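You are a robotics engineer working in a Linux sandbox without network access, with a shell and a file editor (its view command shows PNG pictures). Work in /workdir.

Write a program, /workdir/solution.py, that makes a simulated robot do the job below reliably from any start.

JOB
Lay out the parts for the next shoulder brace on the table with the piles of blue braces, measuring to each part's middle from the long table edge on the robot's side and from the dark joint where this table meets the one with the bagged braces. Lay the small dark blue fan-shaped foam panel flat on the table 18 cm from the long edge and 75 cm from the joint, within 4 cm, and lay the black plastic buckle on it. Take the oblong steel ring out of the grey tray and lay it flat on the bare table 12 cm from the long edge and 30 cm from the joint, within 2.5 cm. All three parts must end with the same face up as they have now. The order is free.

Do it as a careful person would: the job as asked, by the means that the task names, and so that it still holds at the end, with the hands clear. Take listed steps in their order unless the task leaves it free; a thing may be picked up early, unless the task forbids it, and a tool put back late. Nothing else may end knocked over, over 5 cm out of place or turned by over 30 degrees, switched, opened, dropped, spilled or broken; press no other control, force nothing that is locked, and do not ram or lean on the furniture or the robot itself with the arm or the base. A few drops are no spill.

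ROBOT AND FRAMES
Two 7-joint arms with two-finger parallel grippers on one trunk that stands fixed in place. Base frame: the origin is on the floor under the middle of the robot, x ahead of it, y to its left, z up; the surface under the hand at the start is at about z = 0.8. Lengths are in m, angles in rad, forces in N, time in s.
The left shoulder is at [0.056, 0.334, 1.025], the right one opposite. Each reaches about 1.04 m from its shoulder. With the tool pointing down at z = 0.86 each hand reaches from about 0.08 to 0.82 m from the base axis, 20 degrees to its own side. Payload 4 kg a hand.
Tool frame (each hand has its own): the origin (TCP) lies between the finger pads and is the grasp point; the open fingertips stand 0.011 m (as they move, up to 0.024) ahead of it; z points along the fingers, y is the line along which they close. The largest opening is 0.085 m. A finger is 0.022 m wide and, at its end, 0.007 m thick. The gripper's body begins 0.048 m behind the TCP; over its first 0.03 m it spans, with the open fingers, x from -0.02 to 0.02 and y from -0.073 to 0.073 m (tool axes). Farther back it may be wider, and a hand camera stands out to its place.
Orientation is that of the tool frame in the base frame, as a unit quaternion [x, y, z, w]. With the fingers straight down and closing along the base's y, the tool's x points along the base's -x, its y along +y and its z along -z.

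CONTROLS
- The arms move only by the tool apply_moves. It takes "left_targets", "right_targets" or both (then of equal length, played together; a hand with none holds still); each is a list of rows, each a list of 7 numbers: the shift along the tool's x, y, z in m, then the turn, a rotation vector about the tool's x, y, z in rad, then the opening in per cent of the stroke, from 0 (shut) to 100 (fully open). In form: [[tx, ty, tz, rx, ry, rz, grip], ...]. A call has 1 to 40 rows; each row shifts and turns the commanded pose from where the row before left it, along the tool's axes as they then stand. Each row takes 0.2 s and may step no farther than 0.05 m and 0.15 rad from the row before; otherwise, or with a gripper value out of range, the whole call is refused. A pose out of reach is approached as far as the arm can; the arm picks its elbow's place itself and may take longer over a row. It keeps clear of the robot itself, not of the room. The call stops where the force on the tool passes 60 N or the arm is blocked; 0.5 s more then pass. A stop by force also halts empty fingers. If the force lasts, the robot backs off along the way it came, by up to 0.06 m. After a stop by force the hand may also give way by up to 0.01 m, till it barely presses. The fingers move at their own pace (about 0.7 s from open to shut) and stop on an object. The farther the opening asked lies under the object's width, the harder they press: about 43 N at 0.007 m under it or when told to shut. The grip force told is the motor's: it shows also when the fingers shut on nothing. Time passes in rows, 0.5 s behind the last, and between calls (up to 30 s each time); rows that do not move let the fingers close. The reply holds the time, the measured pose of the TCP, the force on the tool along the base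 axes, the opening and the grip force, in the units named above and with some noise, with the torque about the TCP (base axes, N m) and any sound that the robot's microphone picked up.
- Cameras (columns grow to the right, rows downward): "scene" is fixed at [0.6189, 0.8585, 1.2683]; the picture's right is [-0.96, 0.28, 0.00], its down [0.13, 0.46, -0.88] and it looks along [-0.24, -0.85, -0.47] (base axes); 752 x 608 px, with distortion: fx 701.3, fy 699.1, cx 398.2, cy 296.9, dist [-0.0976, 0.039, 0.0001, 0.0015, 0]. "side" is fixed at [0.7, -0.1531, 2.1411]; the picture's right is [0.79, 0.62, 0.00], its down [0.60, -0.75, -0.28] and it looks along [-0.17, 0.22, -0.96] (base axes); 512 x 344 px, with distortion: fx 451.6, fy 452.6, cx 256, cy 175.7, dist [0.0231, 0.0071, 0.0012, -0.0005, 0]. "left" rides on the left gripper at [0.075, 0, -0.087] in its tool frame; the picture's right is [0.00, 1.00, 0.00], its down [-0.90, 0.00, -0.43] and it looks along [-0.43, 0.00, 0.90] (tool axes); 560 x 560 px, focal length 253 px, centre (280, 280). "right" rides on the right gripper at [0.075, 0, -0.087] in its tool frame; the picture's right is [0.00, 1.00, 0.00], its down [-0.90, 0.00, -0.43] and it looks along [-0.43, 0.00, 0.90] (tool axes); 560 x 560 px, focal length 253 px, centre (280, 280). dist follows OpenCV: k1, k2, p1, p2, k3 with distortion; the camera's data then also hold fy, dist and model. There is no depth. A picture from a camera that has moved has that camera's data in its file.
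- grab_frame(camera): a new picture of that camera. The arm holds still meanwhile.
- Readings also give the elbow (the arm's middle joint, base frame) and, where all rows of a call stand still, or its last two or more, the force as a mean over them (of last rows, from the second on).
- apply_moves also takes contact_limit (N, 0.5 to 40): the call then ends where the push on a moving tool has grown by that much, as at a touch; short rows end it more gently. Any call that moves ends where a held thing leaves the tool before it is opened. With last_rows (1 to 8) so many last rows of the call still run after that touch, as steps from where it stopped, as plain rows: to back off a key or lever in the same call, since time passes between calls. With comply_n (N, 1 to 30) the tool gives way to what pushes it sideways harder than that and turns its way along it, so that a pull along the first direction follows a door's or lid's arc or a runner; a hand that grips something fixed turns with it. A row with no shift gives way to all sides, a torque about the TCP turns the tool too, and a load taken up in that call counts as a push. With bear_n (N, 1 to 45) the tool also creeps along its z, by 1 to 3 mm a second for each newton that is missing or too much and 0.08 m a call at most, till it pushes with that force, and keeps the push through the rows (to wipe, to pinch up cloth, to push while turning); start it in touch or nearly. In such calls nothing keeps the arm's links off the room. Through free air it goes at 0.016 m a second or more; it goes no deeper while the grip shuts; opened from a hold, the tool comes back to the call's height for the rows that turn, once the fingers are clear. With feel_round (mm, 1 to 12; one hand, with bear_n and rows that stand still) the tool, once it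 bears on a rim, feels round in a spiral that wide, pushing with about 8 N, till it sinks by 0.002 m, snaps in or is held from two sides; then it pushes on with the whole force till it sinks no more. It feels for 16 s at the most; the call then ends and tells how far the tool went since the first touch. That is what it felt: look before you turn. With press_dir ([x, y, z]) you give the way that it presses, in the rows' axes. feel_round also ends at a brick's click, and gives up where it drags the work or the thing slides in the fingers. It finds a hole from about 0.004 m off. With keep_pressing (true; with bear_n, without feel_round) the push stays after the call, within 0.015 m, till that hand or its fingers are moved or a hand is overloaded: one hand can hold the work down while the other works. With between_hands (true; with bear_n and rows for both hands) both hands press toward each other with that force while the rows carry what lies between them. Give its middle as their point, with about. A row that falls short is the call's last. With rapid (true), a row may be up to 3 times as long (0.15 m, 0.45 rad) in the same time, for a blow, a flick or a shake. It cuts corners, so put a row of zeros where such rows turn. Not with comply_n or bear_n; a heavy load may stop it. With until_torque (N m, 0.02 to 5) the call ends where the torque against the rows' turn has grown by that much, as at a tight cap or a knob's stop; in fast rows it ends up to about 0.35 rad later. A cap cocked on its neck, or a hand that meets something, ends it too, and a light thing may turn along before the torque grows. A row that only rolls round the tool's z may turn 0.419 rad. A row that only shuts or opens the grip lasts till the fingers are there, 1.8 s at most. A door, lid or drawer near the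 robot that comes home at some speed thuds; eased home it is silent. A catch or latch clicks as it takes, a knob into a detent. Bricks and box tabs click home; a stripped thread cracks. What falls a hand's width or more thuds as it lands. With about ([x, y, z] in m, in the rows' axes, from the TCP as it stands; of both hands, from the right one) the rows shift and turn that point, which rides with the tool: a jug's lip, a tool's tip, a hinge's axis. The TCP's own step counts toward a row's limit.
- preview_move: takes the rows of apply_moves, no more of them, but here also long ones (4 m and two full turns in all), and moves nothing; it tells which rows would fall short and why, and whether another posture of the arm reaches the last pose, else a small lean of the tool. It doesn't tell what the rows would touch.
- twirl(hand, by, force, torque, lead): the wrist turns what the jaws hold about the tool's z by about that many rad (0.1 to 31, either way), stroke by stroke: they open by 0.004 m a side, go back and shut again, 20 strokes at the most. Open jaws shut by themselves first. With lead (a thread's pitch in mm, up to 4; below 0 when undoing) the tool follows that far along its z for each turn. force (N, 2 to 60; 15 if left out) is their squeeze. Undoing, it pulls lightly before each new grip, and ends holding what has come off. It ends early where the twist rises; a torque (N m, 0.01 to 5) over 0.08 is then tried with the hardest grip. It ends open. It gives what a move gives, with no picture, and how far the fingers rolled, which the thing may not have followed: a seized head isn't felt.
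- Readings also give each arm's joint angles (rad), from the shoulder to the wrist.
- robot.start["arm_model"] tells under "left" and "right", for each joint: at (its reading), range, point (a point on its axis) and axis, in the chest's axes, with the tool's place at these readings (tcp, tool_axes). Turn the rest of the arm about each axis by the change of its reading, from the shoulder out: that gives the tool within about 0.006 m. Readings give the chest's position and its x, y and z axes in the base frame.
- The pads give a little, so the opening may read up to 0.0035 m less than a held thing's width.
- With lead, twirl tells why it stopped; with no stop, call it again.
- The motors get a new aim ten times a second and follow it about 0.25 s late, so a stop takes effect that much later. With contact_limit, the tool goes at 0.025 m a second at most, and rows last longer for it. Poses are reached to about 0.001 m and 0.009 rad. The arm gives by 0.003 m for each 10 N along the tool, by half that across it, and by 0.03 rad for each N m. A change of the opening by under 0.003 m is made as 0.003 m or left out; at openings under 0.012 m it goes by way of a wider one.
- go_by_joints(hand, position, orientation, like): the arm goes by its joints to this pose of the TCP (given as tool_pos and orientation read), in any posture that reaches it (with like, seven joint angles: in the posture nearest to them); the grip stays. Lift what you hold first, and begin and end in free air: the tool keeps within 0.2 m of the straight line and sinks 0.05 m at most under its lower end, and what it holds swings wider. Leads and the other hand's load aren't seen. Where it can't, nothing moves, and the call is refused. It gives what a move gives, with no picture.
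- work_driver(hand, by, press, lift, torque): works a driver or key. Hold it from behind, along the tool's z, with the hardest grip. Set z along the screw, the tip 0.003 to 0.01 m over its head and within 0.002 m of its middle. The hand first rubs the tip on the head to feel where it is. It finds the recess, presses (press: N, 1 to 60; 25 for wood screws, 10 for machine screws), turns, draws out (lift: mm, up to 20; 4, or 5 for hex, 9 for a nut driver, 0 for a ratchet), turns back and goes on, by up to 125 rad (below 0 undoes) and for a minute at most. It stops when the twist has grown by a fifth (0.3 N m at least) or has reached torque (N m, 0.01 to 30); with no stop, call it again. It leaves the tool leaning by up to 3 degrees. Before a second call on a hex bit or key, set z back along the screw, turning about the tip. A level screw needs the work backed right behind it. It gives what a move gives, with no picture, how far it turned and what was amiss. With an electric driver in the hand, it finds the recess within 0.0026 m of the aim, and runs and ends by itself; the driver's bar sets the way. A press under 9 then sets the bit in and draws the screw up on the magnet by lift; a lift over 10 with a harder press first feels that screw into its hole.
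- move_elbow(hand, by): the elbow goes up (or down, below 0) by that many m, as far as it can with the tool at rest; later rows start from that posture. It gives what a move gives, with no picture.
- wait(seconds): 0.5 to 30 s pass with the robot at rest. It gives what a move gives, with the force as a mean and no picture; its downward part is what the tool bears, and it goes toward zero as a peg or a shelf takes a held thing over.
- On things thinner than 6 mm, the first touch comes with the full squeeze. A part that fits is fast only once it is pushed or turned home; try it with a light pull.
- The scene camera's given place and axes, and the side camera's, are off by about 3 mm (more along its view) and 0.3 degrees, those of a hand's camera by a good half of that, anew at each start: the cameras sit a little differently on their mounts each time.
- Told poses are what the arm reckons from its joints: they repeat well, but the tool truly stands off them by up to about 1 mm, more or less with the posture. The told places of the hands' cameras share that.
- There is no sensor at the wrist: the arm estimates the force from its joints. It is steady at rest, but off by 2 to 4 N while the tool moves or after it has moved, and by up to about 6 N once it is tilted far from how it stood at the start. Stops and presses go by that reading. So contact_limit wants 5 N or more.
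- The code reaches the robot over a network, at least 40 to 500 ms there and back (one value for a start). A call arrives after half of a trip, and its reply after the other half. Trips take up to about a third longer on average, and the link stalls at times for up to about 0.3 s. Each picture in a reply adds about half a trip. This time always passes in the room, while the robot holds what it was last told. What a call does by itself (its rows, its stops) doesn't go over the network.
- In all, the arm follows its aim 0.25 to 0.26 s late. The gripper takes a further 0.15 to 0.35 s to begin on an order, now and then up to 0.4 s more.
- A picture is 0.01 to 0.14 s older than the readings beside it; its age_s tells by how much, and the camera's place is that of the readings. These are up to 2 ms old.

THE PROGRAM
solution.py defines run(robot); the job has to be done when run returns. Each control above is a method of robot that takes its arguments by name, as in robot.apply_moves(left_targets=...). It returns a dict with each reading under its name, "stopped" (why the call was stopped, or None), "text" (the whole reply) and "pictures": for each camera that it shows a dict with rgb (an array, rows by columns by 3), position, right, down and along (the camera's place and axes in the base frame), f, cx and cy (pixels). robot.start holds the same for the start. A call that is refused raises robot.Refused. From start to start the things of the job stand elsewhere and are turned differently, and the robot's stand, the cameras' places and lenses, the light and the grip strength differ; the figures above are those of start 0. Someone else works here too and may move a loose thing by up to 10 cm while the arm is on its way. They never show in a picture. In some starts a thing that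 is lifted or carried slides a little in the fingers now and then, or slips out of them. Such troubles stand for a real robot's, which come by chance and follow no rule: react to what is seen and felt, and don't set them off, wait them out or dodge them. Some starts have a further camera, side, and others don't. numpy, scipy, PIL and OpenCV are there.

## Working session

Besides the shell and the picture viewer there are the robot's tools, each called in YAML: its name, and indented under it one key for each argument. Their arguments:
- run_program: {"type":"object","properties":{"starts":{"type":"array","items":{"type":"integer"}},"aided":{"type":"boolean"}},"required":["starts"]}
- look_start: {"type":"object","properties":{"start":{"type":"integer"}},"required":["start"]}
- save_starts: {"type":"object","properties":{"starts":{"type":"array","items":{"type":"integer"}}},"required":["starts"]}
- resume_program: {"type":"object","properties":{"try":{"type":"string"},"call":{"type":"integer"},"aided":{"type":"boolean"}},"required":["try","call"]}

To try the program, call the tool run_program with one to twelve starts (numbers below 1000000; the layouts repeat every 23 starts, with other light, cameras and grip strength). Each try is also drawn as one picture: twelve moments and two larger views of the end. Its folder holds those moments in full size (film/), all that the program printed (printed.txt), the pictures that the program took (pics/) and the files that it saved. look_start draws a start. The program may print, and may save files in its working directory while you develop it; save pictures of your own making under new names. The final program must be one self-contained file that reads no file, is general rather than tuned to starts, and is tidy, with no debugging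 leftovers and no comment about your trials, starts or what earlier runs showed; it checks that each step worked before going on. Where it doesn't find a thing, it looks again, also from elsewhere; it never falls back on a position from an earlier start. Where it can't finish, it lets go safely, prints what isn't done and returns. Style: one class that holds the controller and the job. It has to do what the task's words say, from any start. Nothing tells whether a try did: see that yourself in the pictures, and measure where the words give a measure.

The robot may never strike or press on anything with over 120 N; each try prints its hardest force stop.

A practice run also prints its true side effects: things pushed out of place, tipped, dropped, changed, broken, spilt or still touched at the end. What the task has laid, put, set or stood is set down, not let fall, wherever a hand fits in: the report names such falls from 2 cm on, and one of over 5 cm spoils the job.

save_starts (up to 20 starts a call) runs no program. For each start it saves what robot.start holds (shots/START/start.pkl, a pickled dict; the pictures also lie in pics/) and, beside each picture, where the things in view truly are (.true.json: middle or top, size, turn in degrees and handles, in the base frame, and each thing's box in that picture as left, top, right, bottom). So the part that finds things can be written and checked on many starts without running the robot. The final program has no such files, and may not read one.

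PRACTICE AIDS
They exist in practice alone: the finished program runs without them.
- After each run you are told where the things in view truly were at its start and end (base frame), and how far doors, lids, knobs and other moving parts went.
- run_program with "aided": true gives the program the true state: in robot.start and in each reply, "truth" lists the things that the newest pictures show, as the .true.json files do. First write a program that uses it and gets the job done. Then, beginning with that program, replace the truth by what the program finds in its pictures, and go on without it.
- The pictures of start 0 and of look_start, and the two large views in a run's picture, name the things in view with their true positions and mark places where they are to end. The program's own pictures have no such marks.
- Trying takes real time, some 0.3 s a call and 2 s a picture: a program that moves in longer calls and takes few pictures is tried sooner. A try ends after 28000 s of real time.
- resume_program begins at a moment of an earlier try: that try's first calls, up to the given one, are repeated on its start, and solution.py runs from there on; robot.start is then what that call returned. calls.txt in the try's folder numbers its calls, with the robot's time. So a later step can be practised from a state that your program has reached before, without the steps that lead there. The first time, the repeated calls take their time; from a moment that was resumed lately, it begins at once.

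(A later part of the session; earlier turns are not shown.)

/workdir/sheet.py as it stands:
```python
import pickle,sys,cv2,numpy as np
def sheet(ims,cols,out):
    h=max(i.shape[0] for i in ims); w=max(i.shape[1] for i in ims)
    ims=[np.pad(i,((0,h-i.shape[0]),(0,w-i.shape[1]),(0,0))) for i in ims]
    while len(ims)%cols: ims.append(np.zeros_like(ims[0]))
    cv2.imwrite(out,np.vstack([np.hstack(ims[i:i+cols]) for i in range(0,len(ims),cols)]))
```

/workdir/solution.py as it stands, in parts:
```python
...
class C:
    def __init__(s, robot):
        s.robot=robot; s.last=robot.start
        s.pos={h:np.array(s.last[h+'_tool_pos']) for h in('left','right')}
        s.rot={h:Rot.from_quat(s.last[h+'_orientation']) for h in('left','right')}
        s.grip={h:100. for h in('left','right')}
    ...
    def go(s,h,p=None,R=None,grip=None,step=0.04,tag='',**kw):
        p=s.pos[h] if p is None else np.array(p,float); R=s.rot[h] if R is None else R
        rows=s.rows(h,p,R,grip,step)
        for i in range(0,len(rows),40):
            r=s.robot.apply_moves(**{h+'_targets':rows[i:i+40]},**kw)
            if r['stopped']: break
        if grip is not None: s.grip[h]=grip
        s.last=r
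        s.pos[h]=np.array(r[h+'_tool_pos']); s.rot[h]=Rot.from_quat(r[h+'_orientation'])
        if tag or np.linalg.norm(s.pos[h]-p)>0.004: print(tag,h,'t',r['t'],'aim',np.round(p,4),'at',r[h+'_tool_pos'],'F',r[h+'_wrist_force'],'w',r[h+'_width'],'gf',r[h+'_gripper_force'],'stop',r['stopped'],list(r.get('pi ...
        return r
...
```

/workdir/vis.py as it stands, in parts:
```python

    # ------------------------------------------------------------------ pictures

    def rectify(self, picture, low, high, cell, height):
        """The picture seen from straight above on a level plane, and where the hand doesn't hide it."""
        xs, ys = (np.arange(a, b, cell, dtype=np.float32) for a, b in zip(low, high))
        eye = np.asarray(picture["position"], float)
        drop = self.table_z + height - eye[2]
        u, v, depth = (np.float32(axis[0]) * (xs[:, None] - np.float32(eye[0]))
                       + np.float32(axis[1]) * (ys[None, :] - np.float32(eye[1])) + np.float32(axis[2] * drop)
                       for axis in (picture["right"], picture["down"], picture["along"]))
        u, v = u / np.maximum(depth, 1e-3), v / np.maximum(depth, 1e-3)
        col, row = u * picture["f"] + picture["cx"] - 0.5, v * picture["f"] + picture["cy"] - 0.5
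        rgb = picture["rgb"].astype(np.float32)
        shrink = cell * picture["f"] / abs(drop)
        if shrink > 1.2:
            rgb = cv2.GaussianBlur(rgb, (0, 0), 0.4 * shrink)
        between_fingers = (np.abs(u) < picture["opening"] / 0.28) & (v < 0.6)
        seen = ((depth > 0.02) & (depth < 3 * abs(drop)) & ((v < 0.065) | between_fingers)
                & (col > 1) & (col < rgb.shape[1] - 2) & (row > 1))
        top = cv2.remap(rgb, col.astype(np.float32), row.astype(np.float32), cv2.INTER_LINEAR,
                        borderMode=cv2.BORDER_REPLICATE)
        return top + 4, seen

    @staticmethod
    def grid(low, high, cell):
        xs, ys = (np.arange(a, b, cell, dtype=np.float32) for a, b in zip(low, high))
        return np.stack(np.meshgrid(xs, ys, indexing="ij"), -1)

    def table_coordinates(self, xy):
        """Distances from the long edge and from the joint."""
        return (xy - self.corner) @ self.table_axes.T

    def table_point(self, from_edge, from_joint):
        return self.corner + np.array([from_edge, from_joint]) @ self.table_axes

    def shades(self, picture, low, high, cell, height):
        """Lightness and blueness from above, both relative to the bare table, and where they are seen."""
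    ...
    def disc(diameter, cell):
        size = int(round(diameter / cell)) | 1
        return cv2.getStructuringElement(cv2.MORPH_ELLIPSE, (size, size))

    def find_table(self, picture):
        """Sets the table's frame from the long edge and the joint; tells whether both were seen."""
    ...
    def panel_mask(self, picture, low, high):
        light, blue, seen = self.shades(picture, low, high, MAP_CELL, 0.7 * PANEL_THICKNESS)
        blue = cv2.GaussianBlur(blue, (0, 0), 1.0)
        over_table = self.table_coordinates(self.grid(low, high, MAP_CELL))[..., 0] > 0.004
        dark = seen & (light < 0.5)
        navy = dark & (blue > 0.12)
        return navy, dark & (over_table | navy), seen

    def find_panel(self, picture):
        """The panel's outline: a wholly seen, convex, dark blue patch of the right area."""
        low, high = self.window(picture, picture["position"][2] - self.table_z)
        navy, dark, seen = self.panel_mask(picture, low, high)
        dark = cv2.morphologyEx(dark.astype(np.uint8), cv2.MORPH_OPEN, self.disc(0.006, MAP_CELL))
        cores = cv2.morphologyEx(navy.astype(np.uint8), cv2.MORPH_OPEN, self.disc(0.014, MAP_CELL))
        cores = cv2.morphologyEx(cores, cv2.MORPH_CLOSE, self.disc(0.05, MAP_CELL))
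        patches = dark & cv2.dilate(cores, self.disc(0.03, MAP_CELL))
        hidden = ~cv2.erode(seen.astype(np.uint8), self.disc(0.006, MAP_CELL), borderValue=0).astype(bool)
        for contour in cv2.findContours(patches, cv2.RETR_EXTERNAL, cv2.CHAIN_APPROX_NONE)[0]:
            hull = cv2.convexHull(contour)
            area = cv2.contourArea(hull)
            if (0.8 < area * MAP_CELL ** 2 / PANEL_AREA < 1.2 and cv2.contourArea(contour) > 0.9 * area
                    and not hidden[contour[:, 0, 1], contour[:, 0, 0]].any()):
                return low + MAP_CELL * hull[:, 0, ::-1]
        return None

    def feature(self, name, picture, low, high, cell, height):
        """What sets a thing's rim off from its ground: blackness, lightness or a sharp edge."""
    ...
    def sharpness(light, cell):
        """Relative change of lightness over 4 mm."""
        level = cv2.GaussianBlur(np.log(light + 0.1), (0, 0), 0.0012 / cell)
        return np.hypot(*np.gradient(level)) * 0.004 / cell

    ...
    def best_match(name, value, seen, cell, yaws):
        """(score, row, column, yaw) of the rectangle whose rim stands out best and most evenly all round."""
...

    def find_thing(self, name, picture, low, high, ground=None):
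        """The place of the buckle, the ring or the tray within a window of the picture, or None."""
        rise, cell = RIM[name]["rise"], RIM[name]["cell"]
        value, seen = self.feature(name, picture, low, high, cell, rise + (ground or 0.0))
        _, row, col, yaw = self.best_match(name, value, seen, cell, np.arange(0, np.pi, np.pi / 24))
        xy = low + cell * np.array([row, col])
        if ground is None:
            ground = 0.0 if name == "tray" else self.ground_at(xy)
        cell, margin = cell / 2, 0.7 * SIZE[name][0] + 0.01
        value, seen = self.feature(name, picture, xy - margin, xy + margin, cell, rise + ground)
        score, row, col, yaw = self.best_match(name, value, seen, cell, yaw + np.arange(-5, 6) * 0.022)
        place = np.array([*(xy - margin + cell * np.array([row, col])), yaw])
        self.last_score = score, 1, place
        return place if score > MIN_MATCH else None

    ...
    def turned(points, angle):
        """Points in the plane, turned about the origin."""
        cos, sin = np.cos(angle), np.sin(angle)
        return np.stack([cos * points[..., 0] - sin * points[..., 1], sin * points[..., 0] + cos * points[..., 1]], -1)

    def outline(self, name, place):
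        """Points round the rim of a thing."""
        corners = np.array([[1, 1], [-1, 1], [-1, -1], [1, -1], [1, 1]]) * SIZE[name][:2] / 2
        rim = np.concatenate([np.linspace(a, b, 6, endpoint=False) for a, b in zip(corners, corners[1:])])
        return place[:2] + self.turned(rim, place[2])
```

```bash
cd /workdir && python3 ortho.py 0 && cat > lay.py <<'E'
import json,glob,numpy as np
for s in range(23):
    T={}
    for f in glob.glob(f'shots/{s}/pics/*.true.json'):
        for t in json.load(open(f))['things']: T[t['name']]=t
    c=T['empty grey tray']['centre']; e,j=c[0]-0.2,c[1]+0.98
    p,b=T['foam panel'],T['buckle']
    print(s,'edge %.2f joint %.2f'%(e,j),'panel (%.3f %.3f) %4.0f'%(p['centre'][0]-e,j-p['centre'][1],p['yaw']),'buckle (%.3f %.3f) %4.0f'%(b['centre'][0]-e,j-b['centre'][1],b['yaw']),'abs',np.round(b['centre'][:2],2))
print(sorted(T))
E
python3 lay.py
```

```text
0 edge 0.35 joint 0.70 panel (0.131 0.560)    0 buckle (0.321 0.362)  -69 abs [0.67 0.34]
1 edge 0.35 joint 0.65 panel (0.145 0.644)  -86 buckle (0.091 0.230)  129 abs [0.44 0.42]
2 edge 0.35 joint 0.65 panel (0.131 0.560)    0 buckle (0.115 0.284) -116 abs [0.46 0.37]
3 edge 0.35 joint 0.65 panel (0.141 0.662)   86 buckle (0.196 0.466)  -23 abs [0.55 0.18]
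4 edge 0.35 joint 0.70 panel (0.113 0.529)  -11 buckle (0.156 0.315)  115 abs [0.51 0.38]
5 edge 0.35 joint 0.70 panel (0.097 0.701)  -93 buckle (0.325 0.385) -146 abs [0.68 0.32]
6 edge 0.35 joint 0.60 panel (0.137 0.674)   89 buckle (0.303 0.084)  -90 abs [0.65 0.52]
7 edge 0.35 joint 0.65 panel (0.131 0.560)    0 buckle (0.472 0.112)   28 abs [0.82 0.54]
8 edge 0.40 joint 0.65 panel (0.131 0.560)    0 buckle (0.351 0.400)  -84 abs [0.75 0.25]
9 edge 0.40 joint 0.65 panel (0.114 0.711)   92 buckle (0.121 0.251)  105 abs [0.52 0.4 ]
10 edge 0.35 joint 0.65 panel (0.085 0.743)  104 buckle (0.296 0.311)  -92 abs [0.65 0.34]
11 edge 0.40 joint 0.65 panel (0.131 0.560)    0 buckle (0.177 0.337)  157 abs [0.58 0.31]
12 edge 0.35 joint 0.70 panel (0.144 0.550)   90 buckle (0.125 0.299) -152 abs [0.48 0.4 ]
13 edge 0.40 joint 0.70 panel (0.111 0.570) -167 buckle (0.224 0.264) -134 abs [0.62 0.44]
14 edge 0.35 joint 0.65 panel (0.167 0.685)  176 buckle (0.401 0.111)   47 abs [0.75 0.54]
15 edge 0.40 joint 0.65 panel (0.136 0.562)   85 buckle (0.228 0.083) -171 abs [0.63 0.57]
16 edge 0.35 joint 0.65 panel (0.112 0.610)  -93 buckle (0.392 0.105)  -88 abs [0.74 0.55]
17 edge 0.35 joint 0.60 panel (0.083 0.550)  -98 buckle (0.188 0.265)  -60 abs [0.54 0.34]
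18 edge 0.35 joint 0.65 panel (0.096 0.556)   90 buckle (0.109 0.267)   40 abs [0.46 0.38]
19 edge 0.35 joint 0.70 panel (0.100 0.591)  -15 buckle (0.159 0.259) -154 abs [0.51 0.44]
20 edge 0.35 joint 0.60 panel (0.139 0.534)   89 buckle (0.360 0.182)   87 abs [0.71 0.42]
21 edge 0.35 joint 0.65 panel (0.078 0.628)   88 buckle (0.324 0.393) -127 abs [0.67 0.26]
22 edge 0.40 joint 0.65 panel (0.131 0.560)    0 buckle (0.360 0.064)   47 abs [0.76 0.59]
['blue date stamp', 'buckle', 'empty grey tray', 'foam panel', 'marker pen', 'strap ring']
```

View /workdir/start0/pics/000_scene.png

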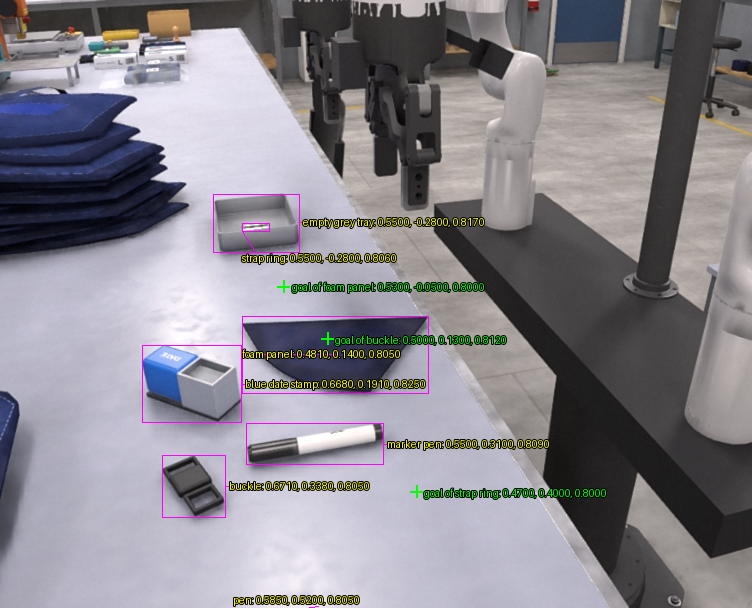

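View /workdir/v/o.png

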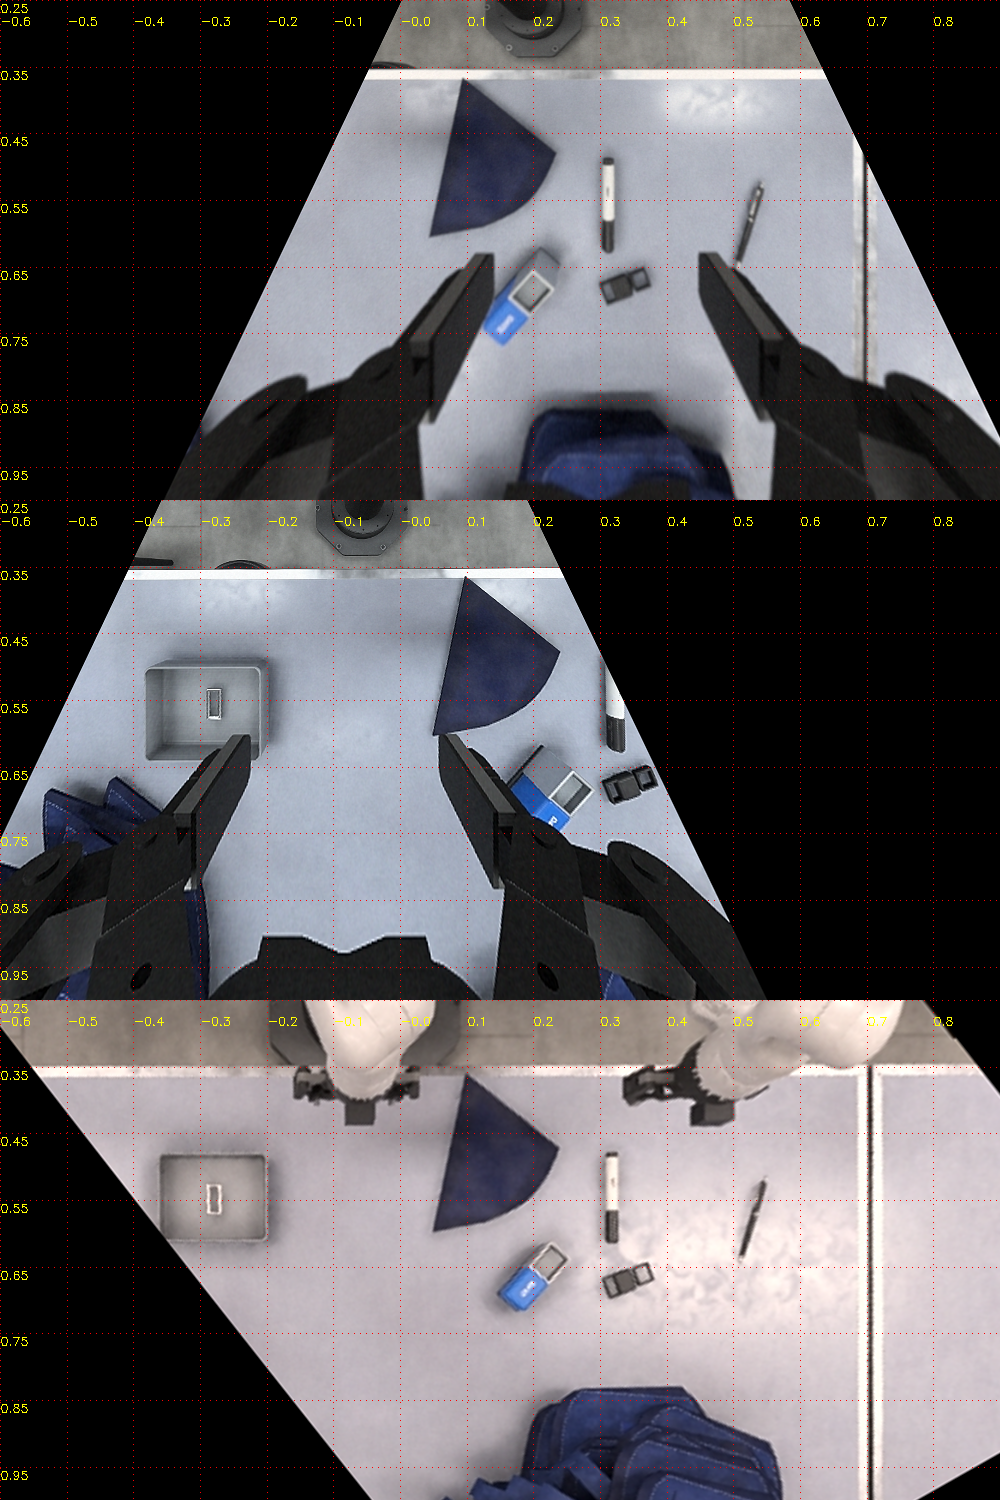

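```bash
cd /workdir && cp head.py head_old.py && cp vis.py vis_old.py && cat > head.py <<'E'
"""Lays out the foam panel, the buckle and the steel ring for the next shoulder brace.

Everything is found in the hand cameras' pictures, rectified onto the table top.
The floppy panel is slid to its place under two fingertips, so that it stays flat and
face up. The buckle and the ring are gripped from above and set down by touch.

A tool pose is [x, y, z, heading, tilt]: heading is the way the hand camera looks, and
tilt leans the fingers that way. A thing's place is [x, y, yaw].
"""
import cv2
import numpy as np
from scipy import ndimage
from scipy.spatial.transform import Rotation

# The job: distance from the long edge, distance from the joint, and the miss that is accepted.
PANEL_GOAL, PANEL_MISS = (0.18, 0.75), 0.012
RING_GOAL, RING_MISS = (0.12, 0.30), 0.010
BUCKLE_MISS = 0.025
ATTEMPTS = 10

# The things: length, width and height.
SIZE = {"buckle": (0.072, 0.034, 0.011), "ring": (0.046, 0.022, 0.005), "tray": (0.16, 0.13, 0.035)}
TRAY_FLOOR = 0.004
PANEL_AREA, PANEL_THICKNESS = 0.025, 0.008
TABLE_Z = 0.8
TRIM = 0.02  # the shiny strip along the table's edges

# Their rims as seen from above: length and width along the rim's middle, its height, the lengths of the
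# pieces that are tested, the offsets to the ground they stand out from, a fair contrast and the search cell.
RIM = {
    "buckle": dict(size=(0.068, 0.028), rise=0.006, piece=0.020, beside=(0.008,), contrast=0.5, cell=0.002),
    "ring": dict(size=(0.0415, 0.0175), rise=0.003, piece=0.011, beside=(-0.004, 0.004), contrast=0.06, cell=0.0012),
    "tray": dict(size=(0.152, 0.122), rise=0.035, piece=0.040, beside=(0.010,), contrast=0.08, cell=0.002),
}
LIKELY_MATCH, SURE_MATCH = 0.25, 0.42

# The map of the table, and the heights that it tells apart: slim things, the tray, bulky things, piles.
MAP_LOW, MAP_HIGH, MAP_CELL = np.array([0.2, -0.8]), np.array([1.1, 1.0]), 0.002
LEVELS = np.array([0.022, 0.038, 0.056, 0.30])

# The robot.
HANDS = ("left", "right")
STROKE = 0.085
WRIST_TO_TCP, SHOULDER_TO_WRIST, UPRIGHT_REACH = 0.31, 0.72, 0.695
SHOULDER = {"left": np.array([0.056, 0.334, 1.025]), "right": np.array([0.056, -0.334, 1.025])}
PARKED = {"left": np.array([0.35, 0.55, 1.10, 0.8, 0.0]), "right": np.array([0.35, -0.50, 1.10, 0.3, 0.0])}
TOUCH_FORCE, PRESS_FORCE = 6.0, 6.0

# Heights of the fingertips over the table before a touch and with a part, and the room left to other things.
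HOVER, CARRY, MARGIN = 0.05, 0.03, 0.015

# Where a thing stands in the tool frame for a close and for a wide picture.
CLOSE, WIDE = np.array([0.0, 0.0, 0.17]), np.array([0.045, 0.0, 0.33])

# Views that together cover what the hands reach (x, y, tilt), and the shifts by which they are repeated.
SURVEY = {"right": ((0.54, -0.06, 0.0), (0.66, -0.22, 0.4), (0.55, -0.35, 0.0)),
          "left": ((0.55, 0.20, 0.0), (0.66, 0.20, 0.4), (0.66, 0.52, 0.4), (0.55, 0.52, 0.0))}
SURVEY_SHIFTS = ((0.0, 0.0), (-0.07, 0.10), (-0.03, -0.10))


class BraceLayout:
    """The controller and the job."""

    def __init__(self, robot):
        self.robot = robot
        self.readings = robot.start
        self.asked = dict.fromkeys(HANDS, STROKE)
        self.held = dict.fromkeys(HANDS)
        self.table_z = TABLE_Z
        self.corner = self.table_axes = self.panel = None
        self.places = {}
        self.cells = self.grid(MAP_LOW, MAP_HIGH, MAP_CELL)
        self.busy, self.mapped, self.off_table = np.zeros((3, *self.cells.shape[:2]), bool)
        self.distances = None
E
cat > job.py <<'E'

    # ------------------------------------------------------------------ the job

    def run(self):
        """Goes through the steps until a whole round finds every part in its place."""
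        steps = {"the panel at its place": self.lay_panel,
                 "the buckle on the panel": self.lay_buckle,
                 "the ring at its place": self.lay_ring}
        undone = dict.fromkeys(steps, "not begun")
        try:
            self.survey()
            self.feel_table()
            for _ in range(4):
                for title, step in steps.items():
                    try:
                        undone[title] = "moved, but not checked again" if step() else None
                    except (RuntimeError, self.robot.Refused) as trouble:
                        undone[title] = str(trouble)
                        self.let_go()
                if not any(undone.values()):
                    break
        except (RuntimeError, self.robot.Refused) as trouble:
            print(f"Stopped: {trouble}.")
        for hand in HANDS:
            self.park(hand)
        for title, reason in undone.items():
            print(f"Not done: {title} ({reason})." if reason else f"Done: {title}.")

    def lay_panel(self):
        """Slides the panel to its place; tells whether it had to be moved."""
        goal = self.table_point(*PANEL_GOAL)
        for attempt in range(ATTEMPTS):
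            self.locate("panel", goal)
            middle = self.middle("panel")
            if np.linalg.norm(goal - middle) < PANEL_MISS:
                return attempt > 0
            if self.clear_way(np.vstack([self.panel, self.panel + goal - middle])):
                continue
            hand = self.hand_for(middle, goal)
            pose = self.stance(hand, middle, self.azimuth(hand, middle) + 0.6, [0, 0, self.tip(0.06)])
            if self.press_on(hand, "panel", pose, 0.06) and self.panel_is_still(self.picture(hand)):
                self.slide(hand, "panel", (goal - middle) * (1.0 if self.reaches(hand, goal) else 0.5))
            self.rise(hand)
        raise RuntimeError("the panel does not stay at its place")

    def lay_buckle(self):
        if self.panel is None:
            raise RuntimeError("the panel was not found")
        return self.lay("buckle", self.middle("panel"), BUCKLE_MISS)

    def lay_ring(self):
        return self.lay("ring", self.table_point(*RING_GOAL), RING_MISS)

    def clear_way(self, way):
        """Puts aside the small parts that lie on the panel or in its way; tells whether there were any."""
        way = cv2.convexHull(way.astype(np.float32))[:, 0]
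        in_way = [name for name in ("buckle", "ring") if name in self.places
                  and max(self.depth_in(way, point) for point in self.outline(name)) > 0]
        for name in in_way:
            self.lay(name, self.free_spot(self.middle(name), HANDS, 0.06, way), 0.02)
        return bool(in_way)

    def lay(self, name, goal, miss):
        """Brings the buckle or the ring to a point, by both hands in turn where one doesn't reach.

        Tells whether it had to be moved.
        """
        failures = 0
        for attempt in range(ATTEMPTS):
            self.locate(name, goal)
            if np.linalg.norm(goal - self.middle(name)) < miss:
                return attempt > 0
            hand = self.hand_for(self.middle(name), goal)
            grip = self.plan_grip(hand, name, room=0.003 + 0.003 * failures)
            if grip is None:
                self.nudge(hand, name)
            elif not self.pick(hand, name, *grip):
                failures += 1
            elif self.carry(hand, goal if self.reaches(hand, goal) else self.free_spot(goal, HANDS, 0.07, self.panel)):
                self.set_down(hand)
                failures = 0
        raise RuntimeError(f"the {name} could not be brought to its place")

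    # ------------------------------------------------------------------ handling

    def feel_table(self):
        """Measures the table's height by a touch on a bare spot."""
        hand, opening = "left", 0.04
        spot = self.free_spot(self.table_point(*RING_GOAL), [hand], 0.06, self.panel)
        pose = self.stance(hand, spot, self.azimuth(hand, spot) + 0.6, [0, 0, self.tip(opening)])
        height = self.touch(hand, pose, beyond=0.03) if self.hover(hand, pose, opening) else None
        self.rise(hand)
        if height is None:
            raise RuntimeError("the table top was not felt")
        self.table_z += height
        if abs(height) > 0.003:
            self.survey()

    def plan_grip(self, hand, name, room):
        """The best grip that the arm reaches and that leaves room round the hand: (pose, opening, width) or None."""
        self.map_obstacles(name)
        xy, yaw = self.middle(name), self.places[name][2]
        grips = []
        for quarter in range(4):
            width = SIZE[name][1 - quarter % 2]
            for opening in {min(width + 2 * play, STROKE) for play in (0.011, 0.007)}:
                pose = self.stance(hand, xy, yaw + quarter * np.pi / 2, [0, 0, self.tip(opening)])
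                gap = self.gaps(pose, self.probes(opening)).min()
                if gap > room and abs(pose[4]) < 0.5:
                    merit = 40 * min(gap, MARGIN) + 60 * (opening - width) - quarter % 2 - self.strain(hand, pose)
                    grips.append((merit, pose, opening, width))
        for _, pose, opening, width in sorted(grips, key=lambda grip: -grip[0]):
            if self.in_reach(hand, [self.raised(pose, HOVER), pose]):
                return pose, opening, width
        return None

    def pick(self, hand, name, pose, opening, width):
        """Sets the fingertips on the ground at both sides of the part and shuts them; tells whether they hold it."""
        before = self.places[name]
        if not (self.hover(hand, pose, opening) and self.observe(self.picture(hand), name, SURE_MATCH)):
            return False
        shift, turn = self.places[name][:2] - before[:2], (self.places[name][2] - before[2] + np.pi / 2) % np.pi - np.pi / 2
        if np.linalg.norm(shift) > 0.012 or abs(turn) > 0.2:
            return False
        pose = pose + [*shift, 0, turn, 0]
        self.move(hand, [self.raised(pose, self.pose(hand)[2] - pose[2])])
        height = self.touch(hand, pose)
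        if height is not None and height < self.ground_at(pose[:2]) + 0.003:
            # The fingertips advance as they shut.
            self.move(hand, [self.raised(self.pose(hand), self.tip(width) - self.tip(opening) + 0.0005)])
            self.set_opening(hand, width - 0.012)
            self.held[hand] = name, width
            if self.holds(hand):
                return True
            self.held[hand] = None
            self.set_opening(hand, opening)
        self.rise(hand)
        return False

    def holds(self, hand):
        return -0.006 < self.readings[hand + "_width"] - self.held[hand][1] < 0.004

    def carry(self, hand, xy):
        """Carries the held part low over the table to above a point; tells whether it got there."""
        name, width = self.held[hand]
        self.map_obstacles(name)
        start = self.pose(hand)
        probes = np.vstack([self.probes(width), self.load_probes(hand, name)])
        ends = [self.stance(hand, xy, heading, [0, 0, self.tip(width)], tilts=[start[4]])
                for heading in start[3] + np.arange(12) * np.pi / 6]
        ends.sort(key=lambda end: self.strain(hand, end) + 0.3 * abs(end[3] - start[3])
                  - 100 * min(self.gaps(end, self.probes(width + 0.016)).min(), MARGIN))
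        for end in ends:
            over = [self.raised(pose, CARRY - self.tip_height(pose, width)) for pose in (start, end)]
            _, path = self.route(hand, *over, probes, loaded=True)
            if self.in_reach(hand, [*path[::4], end]):
                break
        else:
            raise RuntimeError(f"the {hand} hand does not reach the {name}'s place")
        arrived = self.move(hand, path, step=0.02)
        self.places[name] = np.array([*self.fingertips(self.pose(hand), width)[:2], self.pose(hand)[3]])
        if arrived and self.holds(hand):
            return True
        self.let_go()
        return False

    def set_down(self, hand):
        """Lowers the held part till it bears on what lies below, opens and draws the hand up."""
        name, width = self.held[hand]
        pose = self.pose(hand)
        self.touch(hand, self.raised(pose, self.ground_at(self.middle(name)) - self.tip_height(pose, width)))
        self.set_opening(hand, min(width + 0.016, STROKE))
        self.held[hand] = None
        self.rise(hand)

    def let_go(self):
        """Sets down what a hand still holds, and lifts the hands clear."""
        for hand in HANDS:
            if self.held[hand] and self.readings[hand + "_width"] > self.asked[hand] + 0.003:
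                self.set_down(hand)
            self.held[hand] = None
            self.rise(hand)

    def nudge(self, hand, name):
        """Draws a part that is too far away or too close to something into the open, under the fingertips."""
        xy, yaw, opening = self.middle(name), self.places[name][2], 0.013
        shift = self.free_spot(xy, [hand], 0.045) - xy
        self.map_obstacles(name)
        offsets = np.array([(a, b) for a in (0, -1, 1) for b in (0, -1, 1)]) * SIZE[name][:2] / 5
        headings = [yaw + np.pi / 2, yaw - np.pi / 2] if name == "ring" else self.azimuth(hand, xy) + np.arange(-1, 8) * 0.4
        poses = [self.stance(hand, xy + offset, heading, [0, 0, self.tip(opening) + SIZE[name][2]])
                 for offset in self.turned(offsets, yaw) for heading in headings]
        poses.sort(key=lambda pose: self.strain(hand, pose) + 50 * np.linalg.norm(self.fingertips(pose, opening)[:2] - xy)
                   - 200 * min(self.gaps(pose, self.probes(opening)).min(), 0.008))
        pose = next((pose for pose in poses[:12] if self.in_reach(hand, [self.raised(pose, HOVER), pose])), None)
        if pose is None:
            raise RuntimeError(f"the {name} is out of reach")
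        if self.press_on(hand, name, pose, opening):
            self.slide(hand, name, shift)
        self.rise(hand)

    def press_on(self, hand, name, pose, opening):
        """Sets the fingertips on top of a part; tells whether they came to rest at its height."""
        top = PANEL_THICKNESS if name == "panel" else self.ground_at(self.middle(name)) + SIZE[name][2]
        height = self.touch(hand, pose) if self.hover(hand, pose, opening) else None
        return height is not None and -0.007 < height - top < 0.004

    def slide(self, hand, name, shift):
        """Moves the part under the fingertips along its ground; turns the panel where that keeps it clear."""
        self.map_obstacles(name)
        start = self.pose(hand)
        probes = np.vstack([self.probes(self.asked[hand]), self.load_probes(hand, name)])
        routes = []
        for turn in (0, 0.3, -0.3, 0.7, -0.7) if name == "panel" else (0,):
            cost, path = self.route(hand, start, start + [*shift, 0, turn, 0], probes, lifts=(0.0,))
            routes.append((cost + 0.2 * abs(turn), turn, path))
        _, turn, path = min(routes, key=lambda route: route[0])
        self.move(hand, path, step=0.01, bear_n=PRESS_FORCE)
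        if name == "panel":
            self.panel = start[:2] + shift + self.turned(self.panel - start[:2], turn)
        else:
            self.places[name] = self.places[name] + [*shift, 0]

    # ------------------------------------------------------------------ looking

    def picture(self, hand):
        picture = dict(self.robot.grab_frame(camera=hand)["pictures"][hand])
        picture["opening"] = self.readings[hand + "_width"]
        return picture

    def survey(self, shifts=SURVEY_SHIFTS):
        """Looks over the table from high up: finds its edge and joint, maps it and notes where the things seem to be."""
        pictures = []
        for shift in shifts:
            for hand, views in SURVEY.items():
                for x, y, tilt in views:
                    self.travel(hand, np.array([x + shift[0], y + shift[1], self.table_z + WIDE[2], 0.1, tilt]), STROKE)
                    pictures.append(self.picture(hand))
            if any(self.find_table(picture) for picture in reversed(pictures)) or self.corner is not None:
                break
        else:
            raise RuntimeError("the table's edge and the joint were not found")
        self.off_table = self.table_coordinates(self.cells)[..., 0] < 0
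        self.busy[:], self.mapped[:] = True, False
        for picture in pictures:
            self.update_map(picture)
            outline = self.find_panel(picture)
            self.panel = self.panel if outline is None else outline
        for name in ("tray", "buckle", "ring"):
            score, place = max((self.find_thing(name, picture) for picture in pictures), key=lambda match: match[0])
            if score > (SURE_MATCH if name == "tray" else LIKELY_MATCH):
                self.places[name] = place

    def locate(self, name, goal):
        """Finds a part where it was last; else from higher up and from other sides; else by new surveys."""
        for shift in (None, *SURVEY_SHIFTS[1:]):
            if shift:
                self.survey([shift])
            if self.middle(name) is None:
                continue
            if self.look_at(name, goal, WIDE if name == "panel" else CLOSE, 0.3, SURE_MATCH):
                return
            for turn in (1.5, 0.1, 2.6):
                if self.look_at(name, goal, WIDE + [0, 0, 0.04 if name == "panel" else -0.08], turn, LIKELY_MATCH):
                    if name == "panel" or self.look_at(name, goal, CLOSE, turn, SURE_MATCH):
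                        return
        raise RuntimeError(f"the {name} was not found")

    def look_at(self, name, goal, offset, turn, least_match):
        xy = self.middle(name)
        hand = self.hand_for(xy, goal)
        self.travel(hand, self.stance(hand, xy, self.azimuth(hand, xy) + turn, offset), STROKE)
        return self.observe(self.picture(hand), name, least_match)

    def observe(self, picture, name, least_match):
        """Takes the map, the tray's place and that of a part from a picture; tells whether it shows the part."""
        self.update_map(picture)
        score, place = self.find_thing("tray", picture)
        if score > SURE_MATCH:
            self.places["tray"] = place
        if name == "panel":
            outline = self.find_panel(picture)
            self.panel = self.panel if outline is None else outline
            return outline is not None
        score, place = self.find_thing(name, picture)
        if score > least_match:
            self.places[name] = place
        return score > least_match

    def panel_is_still(self, picture):
        """Whether the part of the panel that a picture shows lies where it was seen last."""
        navy, dark, seen = self.panel_mask(picture, MAP_LOW, MAP_HIGH)
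        outside = self.distance_to(self.region(self.panel))
        wrong = np.where(outside < 0, ~dark & ~self.off_table, navy) & seen & (np.abs(outside) > 0.008) & (outside < 0.1)
        return wrong.sum() * MAP_CELL ** 2 < 0.0005

    # ------------------------------------------------------------------ the map

    def middle(self, name):
        """The middle of a part as it was last known, or None."""
        if name != "panel":
            return self.places[name][:2] if name in self.places else None
        if self.panel is None:
            return None
        moments = cv2.moments(self.panel.astype(np.float32))
        return np.array([moments["m10"], moments["m01"]]) / moments["m00"]

    def outline(self, name):
        """Points round the rim of a thing, about 1 cm apart."""
        if name == "panel":
            corners = self.panel
        else:
            corners = np.array([[1, 1], [-1, 1], [-1, -1], [1, -1]]) * SIZE[name][:2] / 2
            corners = self.middle(name) + self.turned(corners, self.places[name][2])
        return np.concatenate([np.linspace(a, b, 1 + int(np.linalg.norm(b - a) / 0.01), endpoint=False)
                               for a, b in zip(corners, np.roll(corners, -1, 0))])

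    @staticmethod
    def depth_in(outline, xy):
        return cv2.pointPolygonTest(outline.astype(np.float32), (float(xy[0]), float(xy[1])), True)

    def ground_at(self, xy):
        """The height over the table of what a small part lies on there."""
        for name, height in (("tray", TRAY_FLOOR), ("panel", PANEL_THICKNESS)):
            if self.middle(name) is not None and self.depth_in(self.outline(name), xy) > 0:
                return height
        return 0.0

    def region(self, outline):
        """The map's cells within an outline."""
        points = np.round((outline - MAP_LOW) / MAP_CELL).astype(np.int32)[:, ::-1]
        return cv2.fillPoly(np.zeros(self.busy.shape, np.uint8), [points], 1).astype(bool)

    @staticmethod
    def distance_to(mask):
        """Each cell's distance to the marked cells, below 0 within them."""
        outside, inside = (cv2.distanceTransform(side.astype(np.uint8), cv2.DIST_L2, 5) for side in (~mask, mask))
        return np.minimum(outside, 500) * MAP_CELL - np.minimum(inside, 500) * MAP_CELL

    def update_map(self, picture):
        """Marks what isn't bare table. Slanting views smear things out, so these only clear what is already mapped."""
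        light, blue, seen = self.shades(picture, MAP_LOW, MAP_HIGH, MAP_CELL, 0.0)
        from_edge, from_joint = np.moveaxis(self.table_coordinates(self.cells), -1, 0)
        plain = (from_edge > TRIM + 0.008) & (np.abs(from_joint) > TRIM + 0.008)
        odd = (light < 0.4) | (self.sharpness(light, MAP_CELL) > 0.16) | (cv2.GaussianBlur(blue, (0, 0), 1.5) > 0.25)
        seen = cv2.erode(seen.astype(np.uint8), self.disc(0.01, MAP_CELL)).astype(bool)
        odd = cv2.morphologyEx((odd & plain & seen).astype(np.uint8), cv2.MORPH_CLOSE, self.disc(0.018, MAP_CELL))
        odd = cv2.erode(ndimage.binary_fill_holes(odd).astype(np.uint8), self.disc(0.006, MAP_CELL)).astype(bool)
        eye = picture["position"]
        steep = np.linalg.norm(self.cells - eye[:2], axis=-1) < 0.4 * (eye[2] - self.table_z)
        self.busy = np.where(seen, odd & (self.busy | steep), self.busy)
        self.mapped |= seen

    def map_obstacles(self, handled=None):
        """Sets, for each level, the distances to what may be that high. Thicker things are taken to be taller."""
        known = {name: self.distance_to(self.region(self.outline(name)))
                 for name in ("panel", *SIZE) if self.middle(name) is not None}
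        for name, distance in known.items():
            self.busy &= distance > (0.02 if name == "tray" else 0.008)
        busy = self.busy & ~self.off_table
        depth = -self.distance_to(busy)
        bulky, piles = (busy & (self.distance_to(depth > radius) < 1.7 * radius) for radius in (0.018, 0.045))
        walls = np.abs(known["tray"] + 0.001) < 0.0025 if "tray" in known else False
        slim = busy | walls | self.off_table
        for name in {"buckle", "ring"} & set(known) - {handled}:
            slim |= known[name] < 0
        self.distances = np.array([*map(self.distance_to, (slim, bulky | walls, bulky, piles)), np.ones(busy.shape)])

    def free_spot(self, near, hands, room, keep_off=None):
        """The point nearest to another that these hands reach, with room round it and off an outline."""
        self.map_obstacles(next((held[0] for held in self.held.values() if held), None))
        free = self.distances[0]
        if keep_off is not None:
            free = np.minimum(free, self.distance_to(self.region(keep_off)))
        reach = np.max([np.linalg.norm(self.cells - SHOULDER[hand][:2], axis=-1) for hand in hands], axis=0)
        cost = (np.linalg.norm(self.cells - near, axis=-1) + 10 * np.maximum(room - free, 0)
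                + 10 * np.maximum(reach - (UPRIGHT_REACH - 0.03), 0))
        return self.cells.reshape(-1, 2)[cost.argmin()].astype(float)

    # ------------------------------------------------------------------ planning

    @staticmethod
    def tip(opening):
        """How far the fingertips stand ahead of the TCP."""
        return 0.0245 - 2.6 * (opening - 0.014) ** 2

    @staticmethod
    def rotation(poses):
        return Rotation.from_euler("ZY", np.stack([poses[..., 3], np.pi - poses[..., 4]], -1))

    @staticmethod
    def wrapped(heading):
        """The heading within the turn that the last wrist joint covers."""
        return (heading + 1.7) % (2 * np.pi) - 1.7

    @staticmethod
    def raised(pose, by):
        return pose + [0, 0, by, 0, 0]

    def fingertips(self, pose, opening):
        return pose[:3] + self.rotation(pose).apply([0, 0, self.tip(opening)])

    def tip_height(self, pose, opening):
        """The height over the table of the fingertips' lowest corner."""
        return self.fingertips(pose, opening)[2] - 0.011 * abs(np.sin(pose[4])) - self.table_z

    @staticmethod
    def azimuth(hand, xy):
        return np.arctan2(xy[1] - SHOULDER[hand][1], xy[0] - SHOULDER[hand][0])

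    @staticmethod
    def reaches(hand, xy):
        return np.linalg.norm(xy - SHOULDER[hand][:2]) < UPRIGHT_REACH

    def hand_for(self, xy, goal):
        """The hand that reaches both points, or else the one nearest to the first."""
        both = [hand for hand in HANDS if self.reaches(hand, xy) and self.reaches(hand, goal)]
        return min(both or HANDS, key=lambda hand: np.linalg.norm(xy - SHOULDER[hand][:2]))

    def overreach(self, hand, poses):
        wrists = poses[..., :3] - self.rotation(poses).apply([0, 0, WRIST_TO_TCP])
        return np.maximum(np.linalg.norm(wrists - SHOULDER[hand], axis=-1) - SHOULDER_TO_WRIST, 0)

    def strain(self, hand, pose):
        """How awkward a pose is for the arm."""
        twist = pose[3] - self.azimuth(hand, pose[:2])
        return 3 * max(0.2 - twist, 0) + 0.3 * abs(twist - 0.8) + 2 * abs(pose[4]) + 200 * self.overreach(hand, pose)

    def stance(self, hand, xy, heading, offset, tilts=None):
        """The least tilted pose in reach that has the ground at xy stand at this offset in the tool frame."""
        if tilts is None:
            tilts = np.arange(0, 0.61, 0.075) * np.sign(np.cos(heading - self.azimuth(hand, xy)))
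        for tilt in tilts:
            pose = np.array([*xy, self.table_z + self.ground_at(xy) + 0.011 * abs(np.sin(tilt)), self.wrapped(heading), tilt])
            pose[:3] -= self.rotation(pose).apply(offset)
            if not self.overreach(hand, pose):
                break
        return pose

    def probes(self, opening):
        """The hand as points in the tool frame, each with the radius that it takes up."""
        tip, side = self.tip(opening), opening / 2
        finger = [(x, side + 0.004, z, 0.004) for x in (-0.008, 0, 0.008) for z in (tip, tip - 0.025)]
        finger = np.array([*finger, (0, side + 0.012, tip - 0.043, 0.018), (0, 0.055, -0.06, 0.022)])
        body = [(0, 0, -0.05, 0.04), (-0.035, 0, -0.08, 0.03), (0.075, 0, -0.08, 0.03), (0, 0, -0.16, 0.05), (0, 0, -0.25, 0.055)]
        return np.vstack([finger, finger * [1, -1, 1, 1], body])

    def load_probes(self, hand, name):
        """The underside of the part that the hand is on, as points in the tool frame."""
        pose, rim = self.pose(hand), self.outline(name)
        points = np.column_stack([rim, np.full(len(rim), self.table_z + self.ground_at(self.middle(name)))])
        return np.column_stack([self.rotation(pose).inv().apply(points - pose[:3]), np.zeros(len(rim))])

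    def distance_at(self, level, xy):
        index = np.clip(np.round((xy - MAP_LOW) / MAP_CELL).astype(int), 0, np.array(self.busy.shape) - 1)
        return self.distances[level, index[..., 0], index[..., 1]]

    def gaps(self, poses, probes):
        """For each pose and probe, the distance to the nearest thing that stands as high."""
        poses = np.atleast_2d(poses)
        points = poses[:, None, :3] + np.einsum("nij,mj->nmi", self.rotation(poses).as_matrix(), probes[:, :3])
        return self.distance_at(np.searchsorted(LEVELS, points[..., 2] - self.table_z), points[..., :2]) - probes[:, 3]

    @staticmethod
    def subdivided(poses, step, turn):
        """The path through the poses, in steps of at most this length and turn."""
        path = [poses[0]]
        for a, b in zip(poses, poses[1:]):
            count = max(np.linalg.norm((b - a)[:3]) / step, np.linalg.norm((b - a)[3:]) / turn, 0.5)
            path += list(np.linspace(a, b, int(np.ceil(count - 1e-6)) + 1)[1:])
        return np.array(path)

    def route(self, hand, start, end, probes, lifts=(0.0, 0.015, 0.035), loaded=False):
        """(cost, path) of the way round or just over things that is shortest and clearest.

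        With a load it also keeps over free ground, where a part that slips out lands flat.
        """
        line = (end - start)[:2]
        aside = np.array([-line[1], line[0], 0, 0, 0]) / max(np.linalg.norm(line), 0.02)
        detours = [(0.5, 0.0)] + [(share, side * by) for share in (0.1, 0.3, 0.5, 0.7, 0.9)
                                  for by in (0.02, 0.04, 0.08, 0.13, 0.2) for side in (-1, 1)]
        lifts, routes = np.array(lifts), []
        for share, by in detours:
            path = self.subdivided([start, start + share * (end - start) + by * aside, end], 0.015, 0.12)
            crowding = np.array([np.maximum(MARGIN - self.gaps(self.raised(path, lift), probes), 0).sum(1) for lift in lifts])
            lift = ndimage.maximum_filter1d(lifts[crowding.argmin(0)], 3)
            path[:, 2] += lift
            cost = (np.linalg.norm(np.diff(path[:, :2], axis=0), axis=1).sum() + 2 * crowding.min(0).sum() + lift.sum()
                    + 20 * self.overreach(hand, path).sum() + 5 * np.maximum(0.3 - path[:, 0], 0).sum())
            if loaded:
                cost += np.maximum(0.06 - self.distance_at(0, path[:, :2]), 0).sum()
            routes.append((cost, path))
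        return min(routes, key=lambda route: route[0])

    # ------------------------------------------------------------------ the arms

    def pose(self, hand):
        axes = Rotation.from_quat(self.readings[hand + "_orientation"]).as_matrix()
        heading, tilt = np.arctan2(-axes[0, 1], axes[1, 1]), np.arctan2(-axes[2, 0], -axes[2, 2])
        return np.array([*self.readings[hand + "_tool_pos"], self.wrapped(heading), tilt])

    def rows(self, hand, path, step, turn):
        """The rows that take the tool from where it stands along a path."""
        poses = self.subdivided([self.pose(hand), *path], step, turn)
        frames = [Rotation.from_quat(self.readings[hand + "_orientation"]), *map(self.rotation, poses[1:])]
        return [[*frame.inv().apply(shift).tolist(), *(frame.inv() * after).as_rotvec().tolist(), self.grip_percent(hand)]
                for frame, after, shift in zip(frames, frames[1:], np.diff(poses[:, :3], axis=0))]

    def grip_percent(self, hand):
        return float(100 * self.asked[hand] / STROKE)

    def in_reach(self, hand, path):
        rows = self.rows(hand, path, step=1.0, turn=0.8)
        return "every row is in reach" in self.robot.preview_move(**{hand + "_targets": rows[:40]})["text"]

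    def move(self, hand, path, step=0.04, **options):
        """Follows a path; tells whether the tool came to its end."""
        rows = self.rows(hand, path, step, turn=0.13)
        if not options:
            rows.append([0.0] * 6 + [self.grip_percent(hand)])
        for first in range(0, len(rows), 40):
            self.readings = self.robot.apply_moves(**{hand + "_targets": rows[first:first + 40]}, **options)
            if self.readings["stopped"]:
                return False
        miss = self.pose(hand) - path[-1]
        return np.linalg.norm(miss[:3]) < 0.004 and np.linalg.norm(miss[3:]) < 0.04

    def set_opening(self, hand, opening):
        if opening != self.asked[hand]:
            self.asked[hand] = opening
            self.readings = self.robot.apply_moves(**{hand + "_targets": [[0.0] * 6 + [self.grip_percent(hand)]] * 2})

    def touch(self, hand, pose, beyond=0.008):
        """Goes straight down to a pose and a little beyond, till it touches: the fingertips' height then, or None."""
        path = [self.raised(pose, by) for by in np.arange(0.008, -beyond, -0.0015)]
        self.move(hand, [point for point in path if point[2] < self.pose(hand)[2]] or path[-1:], 0.004, contact_limit=TOUCH_FORCE)
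        return self.tip_height(self.pose(hand), self.readings[hand + "_width"]) if self.readings["stopped"] else None

    def rise(self, hand):
        """Lifts the fingertips straight up, clear of the low things."""
        for _ in range(2):
            pose = self.pose(hand)
            missing = HOVER - self.tip_height(pose, self.readings[hand + "_width"])
            if missing > 0.005:
                self.move(hand, [self.raised(pose, missing)], step=0.015)

    def travel(self, hand, pose, opening):
        """Takes the empty hand to a pose, with the other arm out of its way; tells whether it got there."""
        if pose is not PARKED[hand]:
            self.park(HANDS[1 - HANDS.index(hand)])
        self.rise(hand)
        self.set_opening(hand, opening)
        self.map_obstacles()
        return any(self.move(hand, [*self.route(hand, self.pose(hand), pose, self.probes(opening))[1][::2], pose])
                   for _ in range(2))

    def hover(self, hand, pose, opening):
        return self.travel(hand, self.raised(pose, HOVER - self.tip_height(pose, opening)), opening)

    def park(self, hand):
        if np.linalg.norm(self.pose(hand)[:3] - PARKED[hand][:3]) > 0.02:
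            self.travel(hand, PARKED[hand], STROKE)
E
python3 - <<'E'
s=open('/workdir/vis_old.py').read()
i=s.index('    def find_thing'); j=s.index('    @staticmethod\n    def turned'); k=s.index('    def outline')
new='''    def find_thing(self, name, picture):
        """(score, place) of what looks most like the buckle, the ring or the tray in a picture."""
        rise, cell = RIM[name]["rise"], RIM[name]["cell"]
        low, high = self.window(picture)
        value, seen = self.feature(name, picture, low, high, cell, rise)
        _, row, col, yaw = self.best_match(name, value, seen, cell, np.arange(0, np.pi, np.pi / 24))
        xy = low + cell * np.array([row, col])
        ground = 0.0 if name == "tray" else self.ground_at(xy)
        cell, margin = cell / 2, 0.7 * SIZE[name][0] + 0.01
        value, seen = self.feature(name, picture, xy - margin, xy + margin, cell, rise + ground)
        score, row, col, yaw = self.best_match(name, value, seen, cell, yaw + np.arange(-5, 6) * 0.022)
        return score, np.array([*(xy - margin + cell * np.array([row, col])), yaw])

'''
s=s[:i]+new+s[j:k].rstrip()+'\n'
s=s.replace('''    @staticmethod
    def window(picture, height_over_table):
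        """The part of the map that a picture shows sharply enough to find things in."""
        foot, radius = np.asarray(picture["position"][:2]), 0.1 + height_over_table
''','''    def window(self, picture):
        """The part of the map that a picture shows sharply enough to find things in."""
        foot, radius = np.asarray(picture["position"][:2]), 0.1 + picture["position"][2] - self.table_z
''').replace('self.window(picture, picture["position"][2] - self.table_z)','self.window(picture)')
open('/workdir/vis.py','w').write(s)
E
cat > tail.py <<'E'


def run(robot):
    BraceLayout(robot).run()
E
cat > dev.py <<'E'


# ---- development logging
import pickle, time, functools
class Dev(BraceLayout):
    log=[]; depth=0; T={}
    def picture(self, hand):
        r=self.robot.grab_frame(camera=hand)
        p=dict(r["pictures"][hand]); p["opening"]=self.readings[hand+"_width"]
        for a in r.get('truth',[]) if 'truth' in r else []: self.T[a['name']]=a
        self.log.append(dict(pic=p,hand=hand,truth=dict(self.T),t=self.readings['t'],places=dict(self.places),panel=self.panel,corner=self.corner,axes=self.table_axes))
        return p
    def find_thing(self,name,picture):
        s,p=super().find_thing(name,picture)
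        if name!='tray' and picture is self.log[-1]['pic']:
            a=self.T.get({'ring':'strap ring'}.get(name,name))
            print('  '*self.depth+f'pic{len(self.log)-1} {name} {s:.2f}',fmt(p),'err',fmt((p[:2]-a['centre'][:2])*1000) if a and 'centre' in a else '')
        return s,p
    def move(self,hand,path,step=0.04,**o):
        r=super().move(hand,path,step,**o)
        if not r and not o: print('  '*self.depth+'SHORT',hand,fmt(path[-1]),fmt(self.pose(hand)),self.readings['stopped'])
        return r
def fmt(v):
    if isinstance(v,np.ndarray): return '['+' '.join('%.3f'%x if abs(x)<4 else '%.1f'%x for x in v.ravel()[:5])+']'
    if isinstance(v,(float,np.floating)): return '%.4f'%v
    if isinstance(v,(tuple,list)): return '('+','.join(fmt(x) for x in v)+')'
    if isinstance(v,dict): return '{}'
    return str(v)
def traced(n):
    f=getattr(BraceLayout,n)
    def g(self,*a,**k):
        r=f(self,*a,**k)
        if not(n=='in_reach' and r): print(f"{self.readings['t']:.0f}",n,*[fmt(x) for x in a],'->',fmt(r),*(['w',self.readings[a[0]+'_width']] if n in('pick','carry') else []))
        return r
    setattr(Dev,n,g)
for n in 'survey plan_grip pick carry nudge slide touch panel_is_still in_reach lay_panel lay_buckle lay_ring'.split(): traced(n)
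def run(robot):
    d=Dev(robot); t=time.process_time()
    try: d.run()
    finally:
        print('t',d.readings['t'],'cpu',round(time.process_time()-t),'corner',fmt(d.corner),fmt(d.table_axes),'z',fmt(d.table_z),'pics',len(d.log))
        pickle.dump(d.log,open('log.pkl','wb'))
E
cat > build.sh <<'E'
#!/bin/bash
# build.sh [dev [extra]]
cd /workdir
if [ "$1" = dev ]; then cat head.py job.py vis.py dev.py $2 > solution.py; else cat head.py job.py vis.py tail.py > solution.py; fi
python3 -c "import ast;ast.parse(open('solution.py').read())" && wc -l solution.py
E
chmod +x build.sh; ./build.sh dev
cat > evalmap.py <<'E'
import pickle,sys,glob,time,numpy as np,cv2
from sheet import sheet
exec(open('head.py').read()+open('job.py').read()+open('vis.py').read())
class R: start={}
ims=[]
for f in sorted(glob.glob('runs/007_*/log.pkl'))[:int(sys.argv[1])]:
    L=pickle.load(open(f,'rb'))[:8]; j=BraceLayout(R)
    for e in L: e['pic']['opening']=e['width']
    j.find_table(L[2]['pic']); j.off_table=j.table_coordinates(j.cells)[...,0]<0; j.busy[:]=True
    t=time.time()
    for e in L:
        j.update_map(e['pic']); o=j.find_panel(e['pic'])
        if o is not None: j.panel=o
    raw=j.busy.copy()
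    for n,i in (('tray',5),('buckle',3),('ring',5)): j.places[n]=j.find_thing(n,L[i]['pic'])[1]
    t=time.time(); j.map_obstacles(); print(time.time()-t)
    im=np.full((*raw.shape,3),255,np.uint8); im[raw]=(200,255,200)
    for k,c in enumerate([(160,160,160),(255,0,0),(0,140,255),(0,0,160)]): im[j.distances[k]<0]=c
    ims.append(im)
sheet(ims,2,'v/map.png')
E
python3 evalmap.py 8
```

```text
870 solution.py
0.04164600372314453
0.03711390495300293
0.0360260009765625
0.03978610038757324
0.03469347953796387
0.03623557090759277
0.03663039207458496
0.03891873359680176
```

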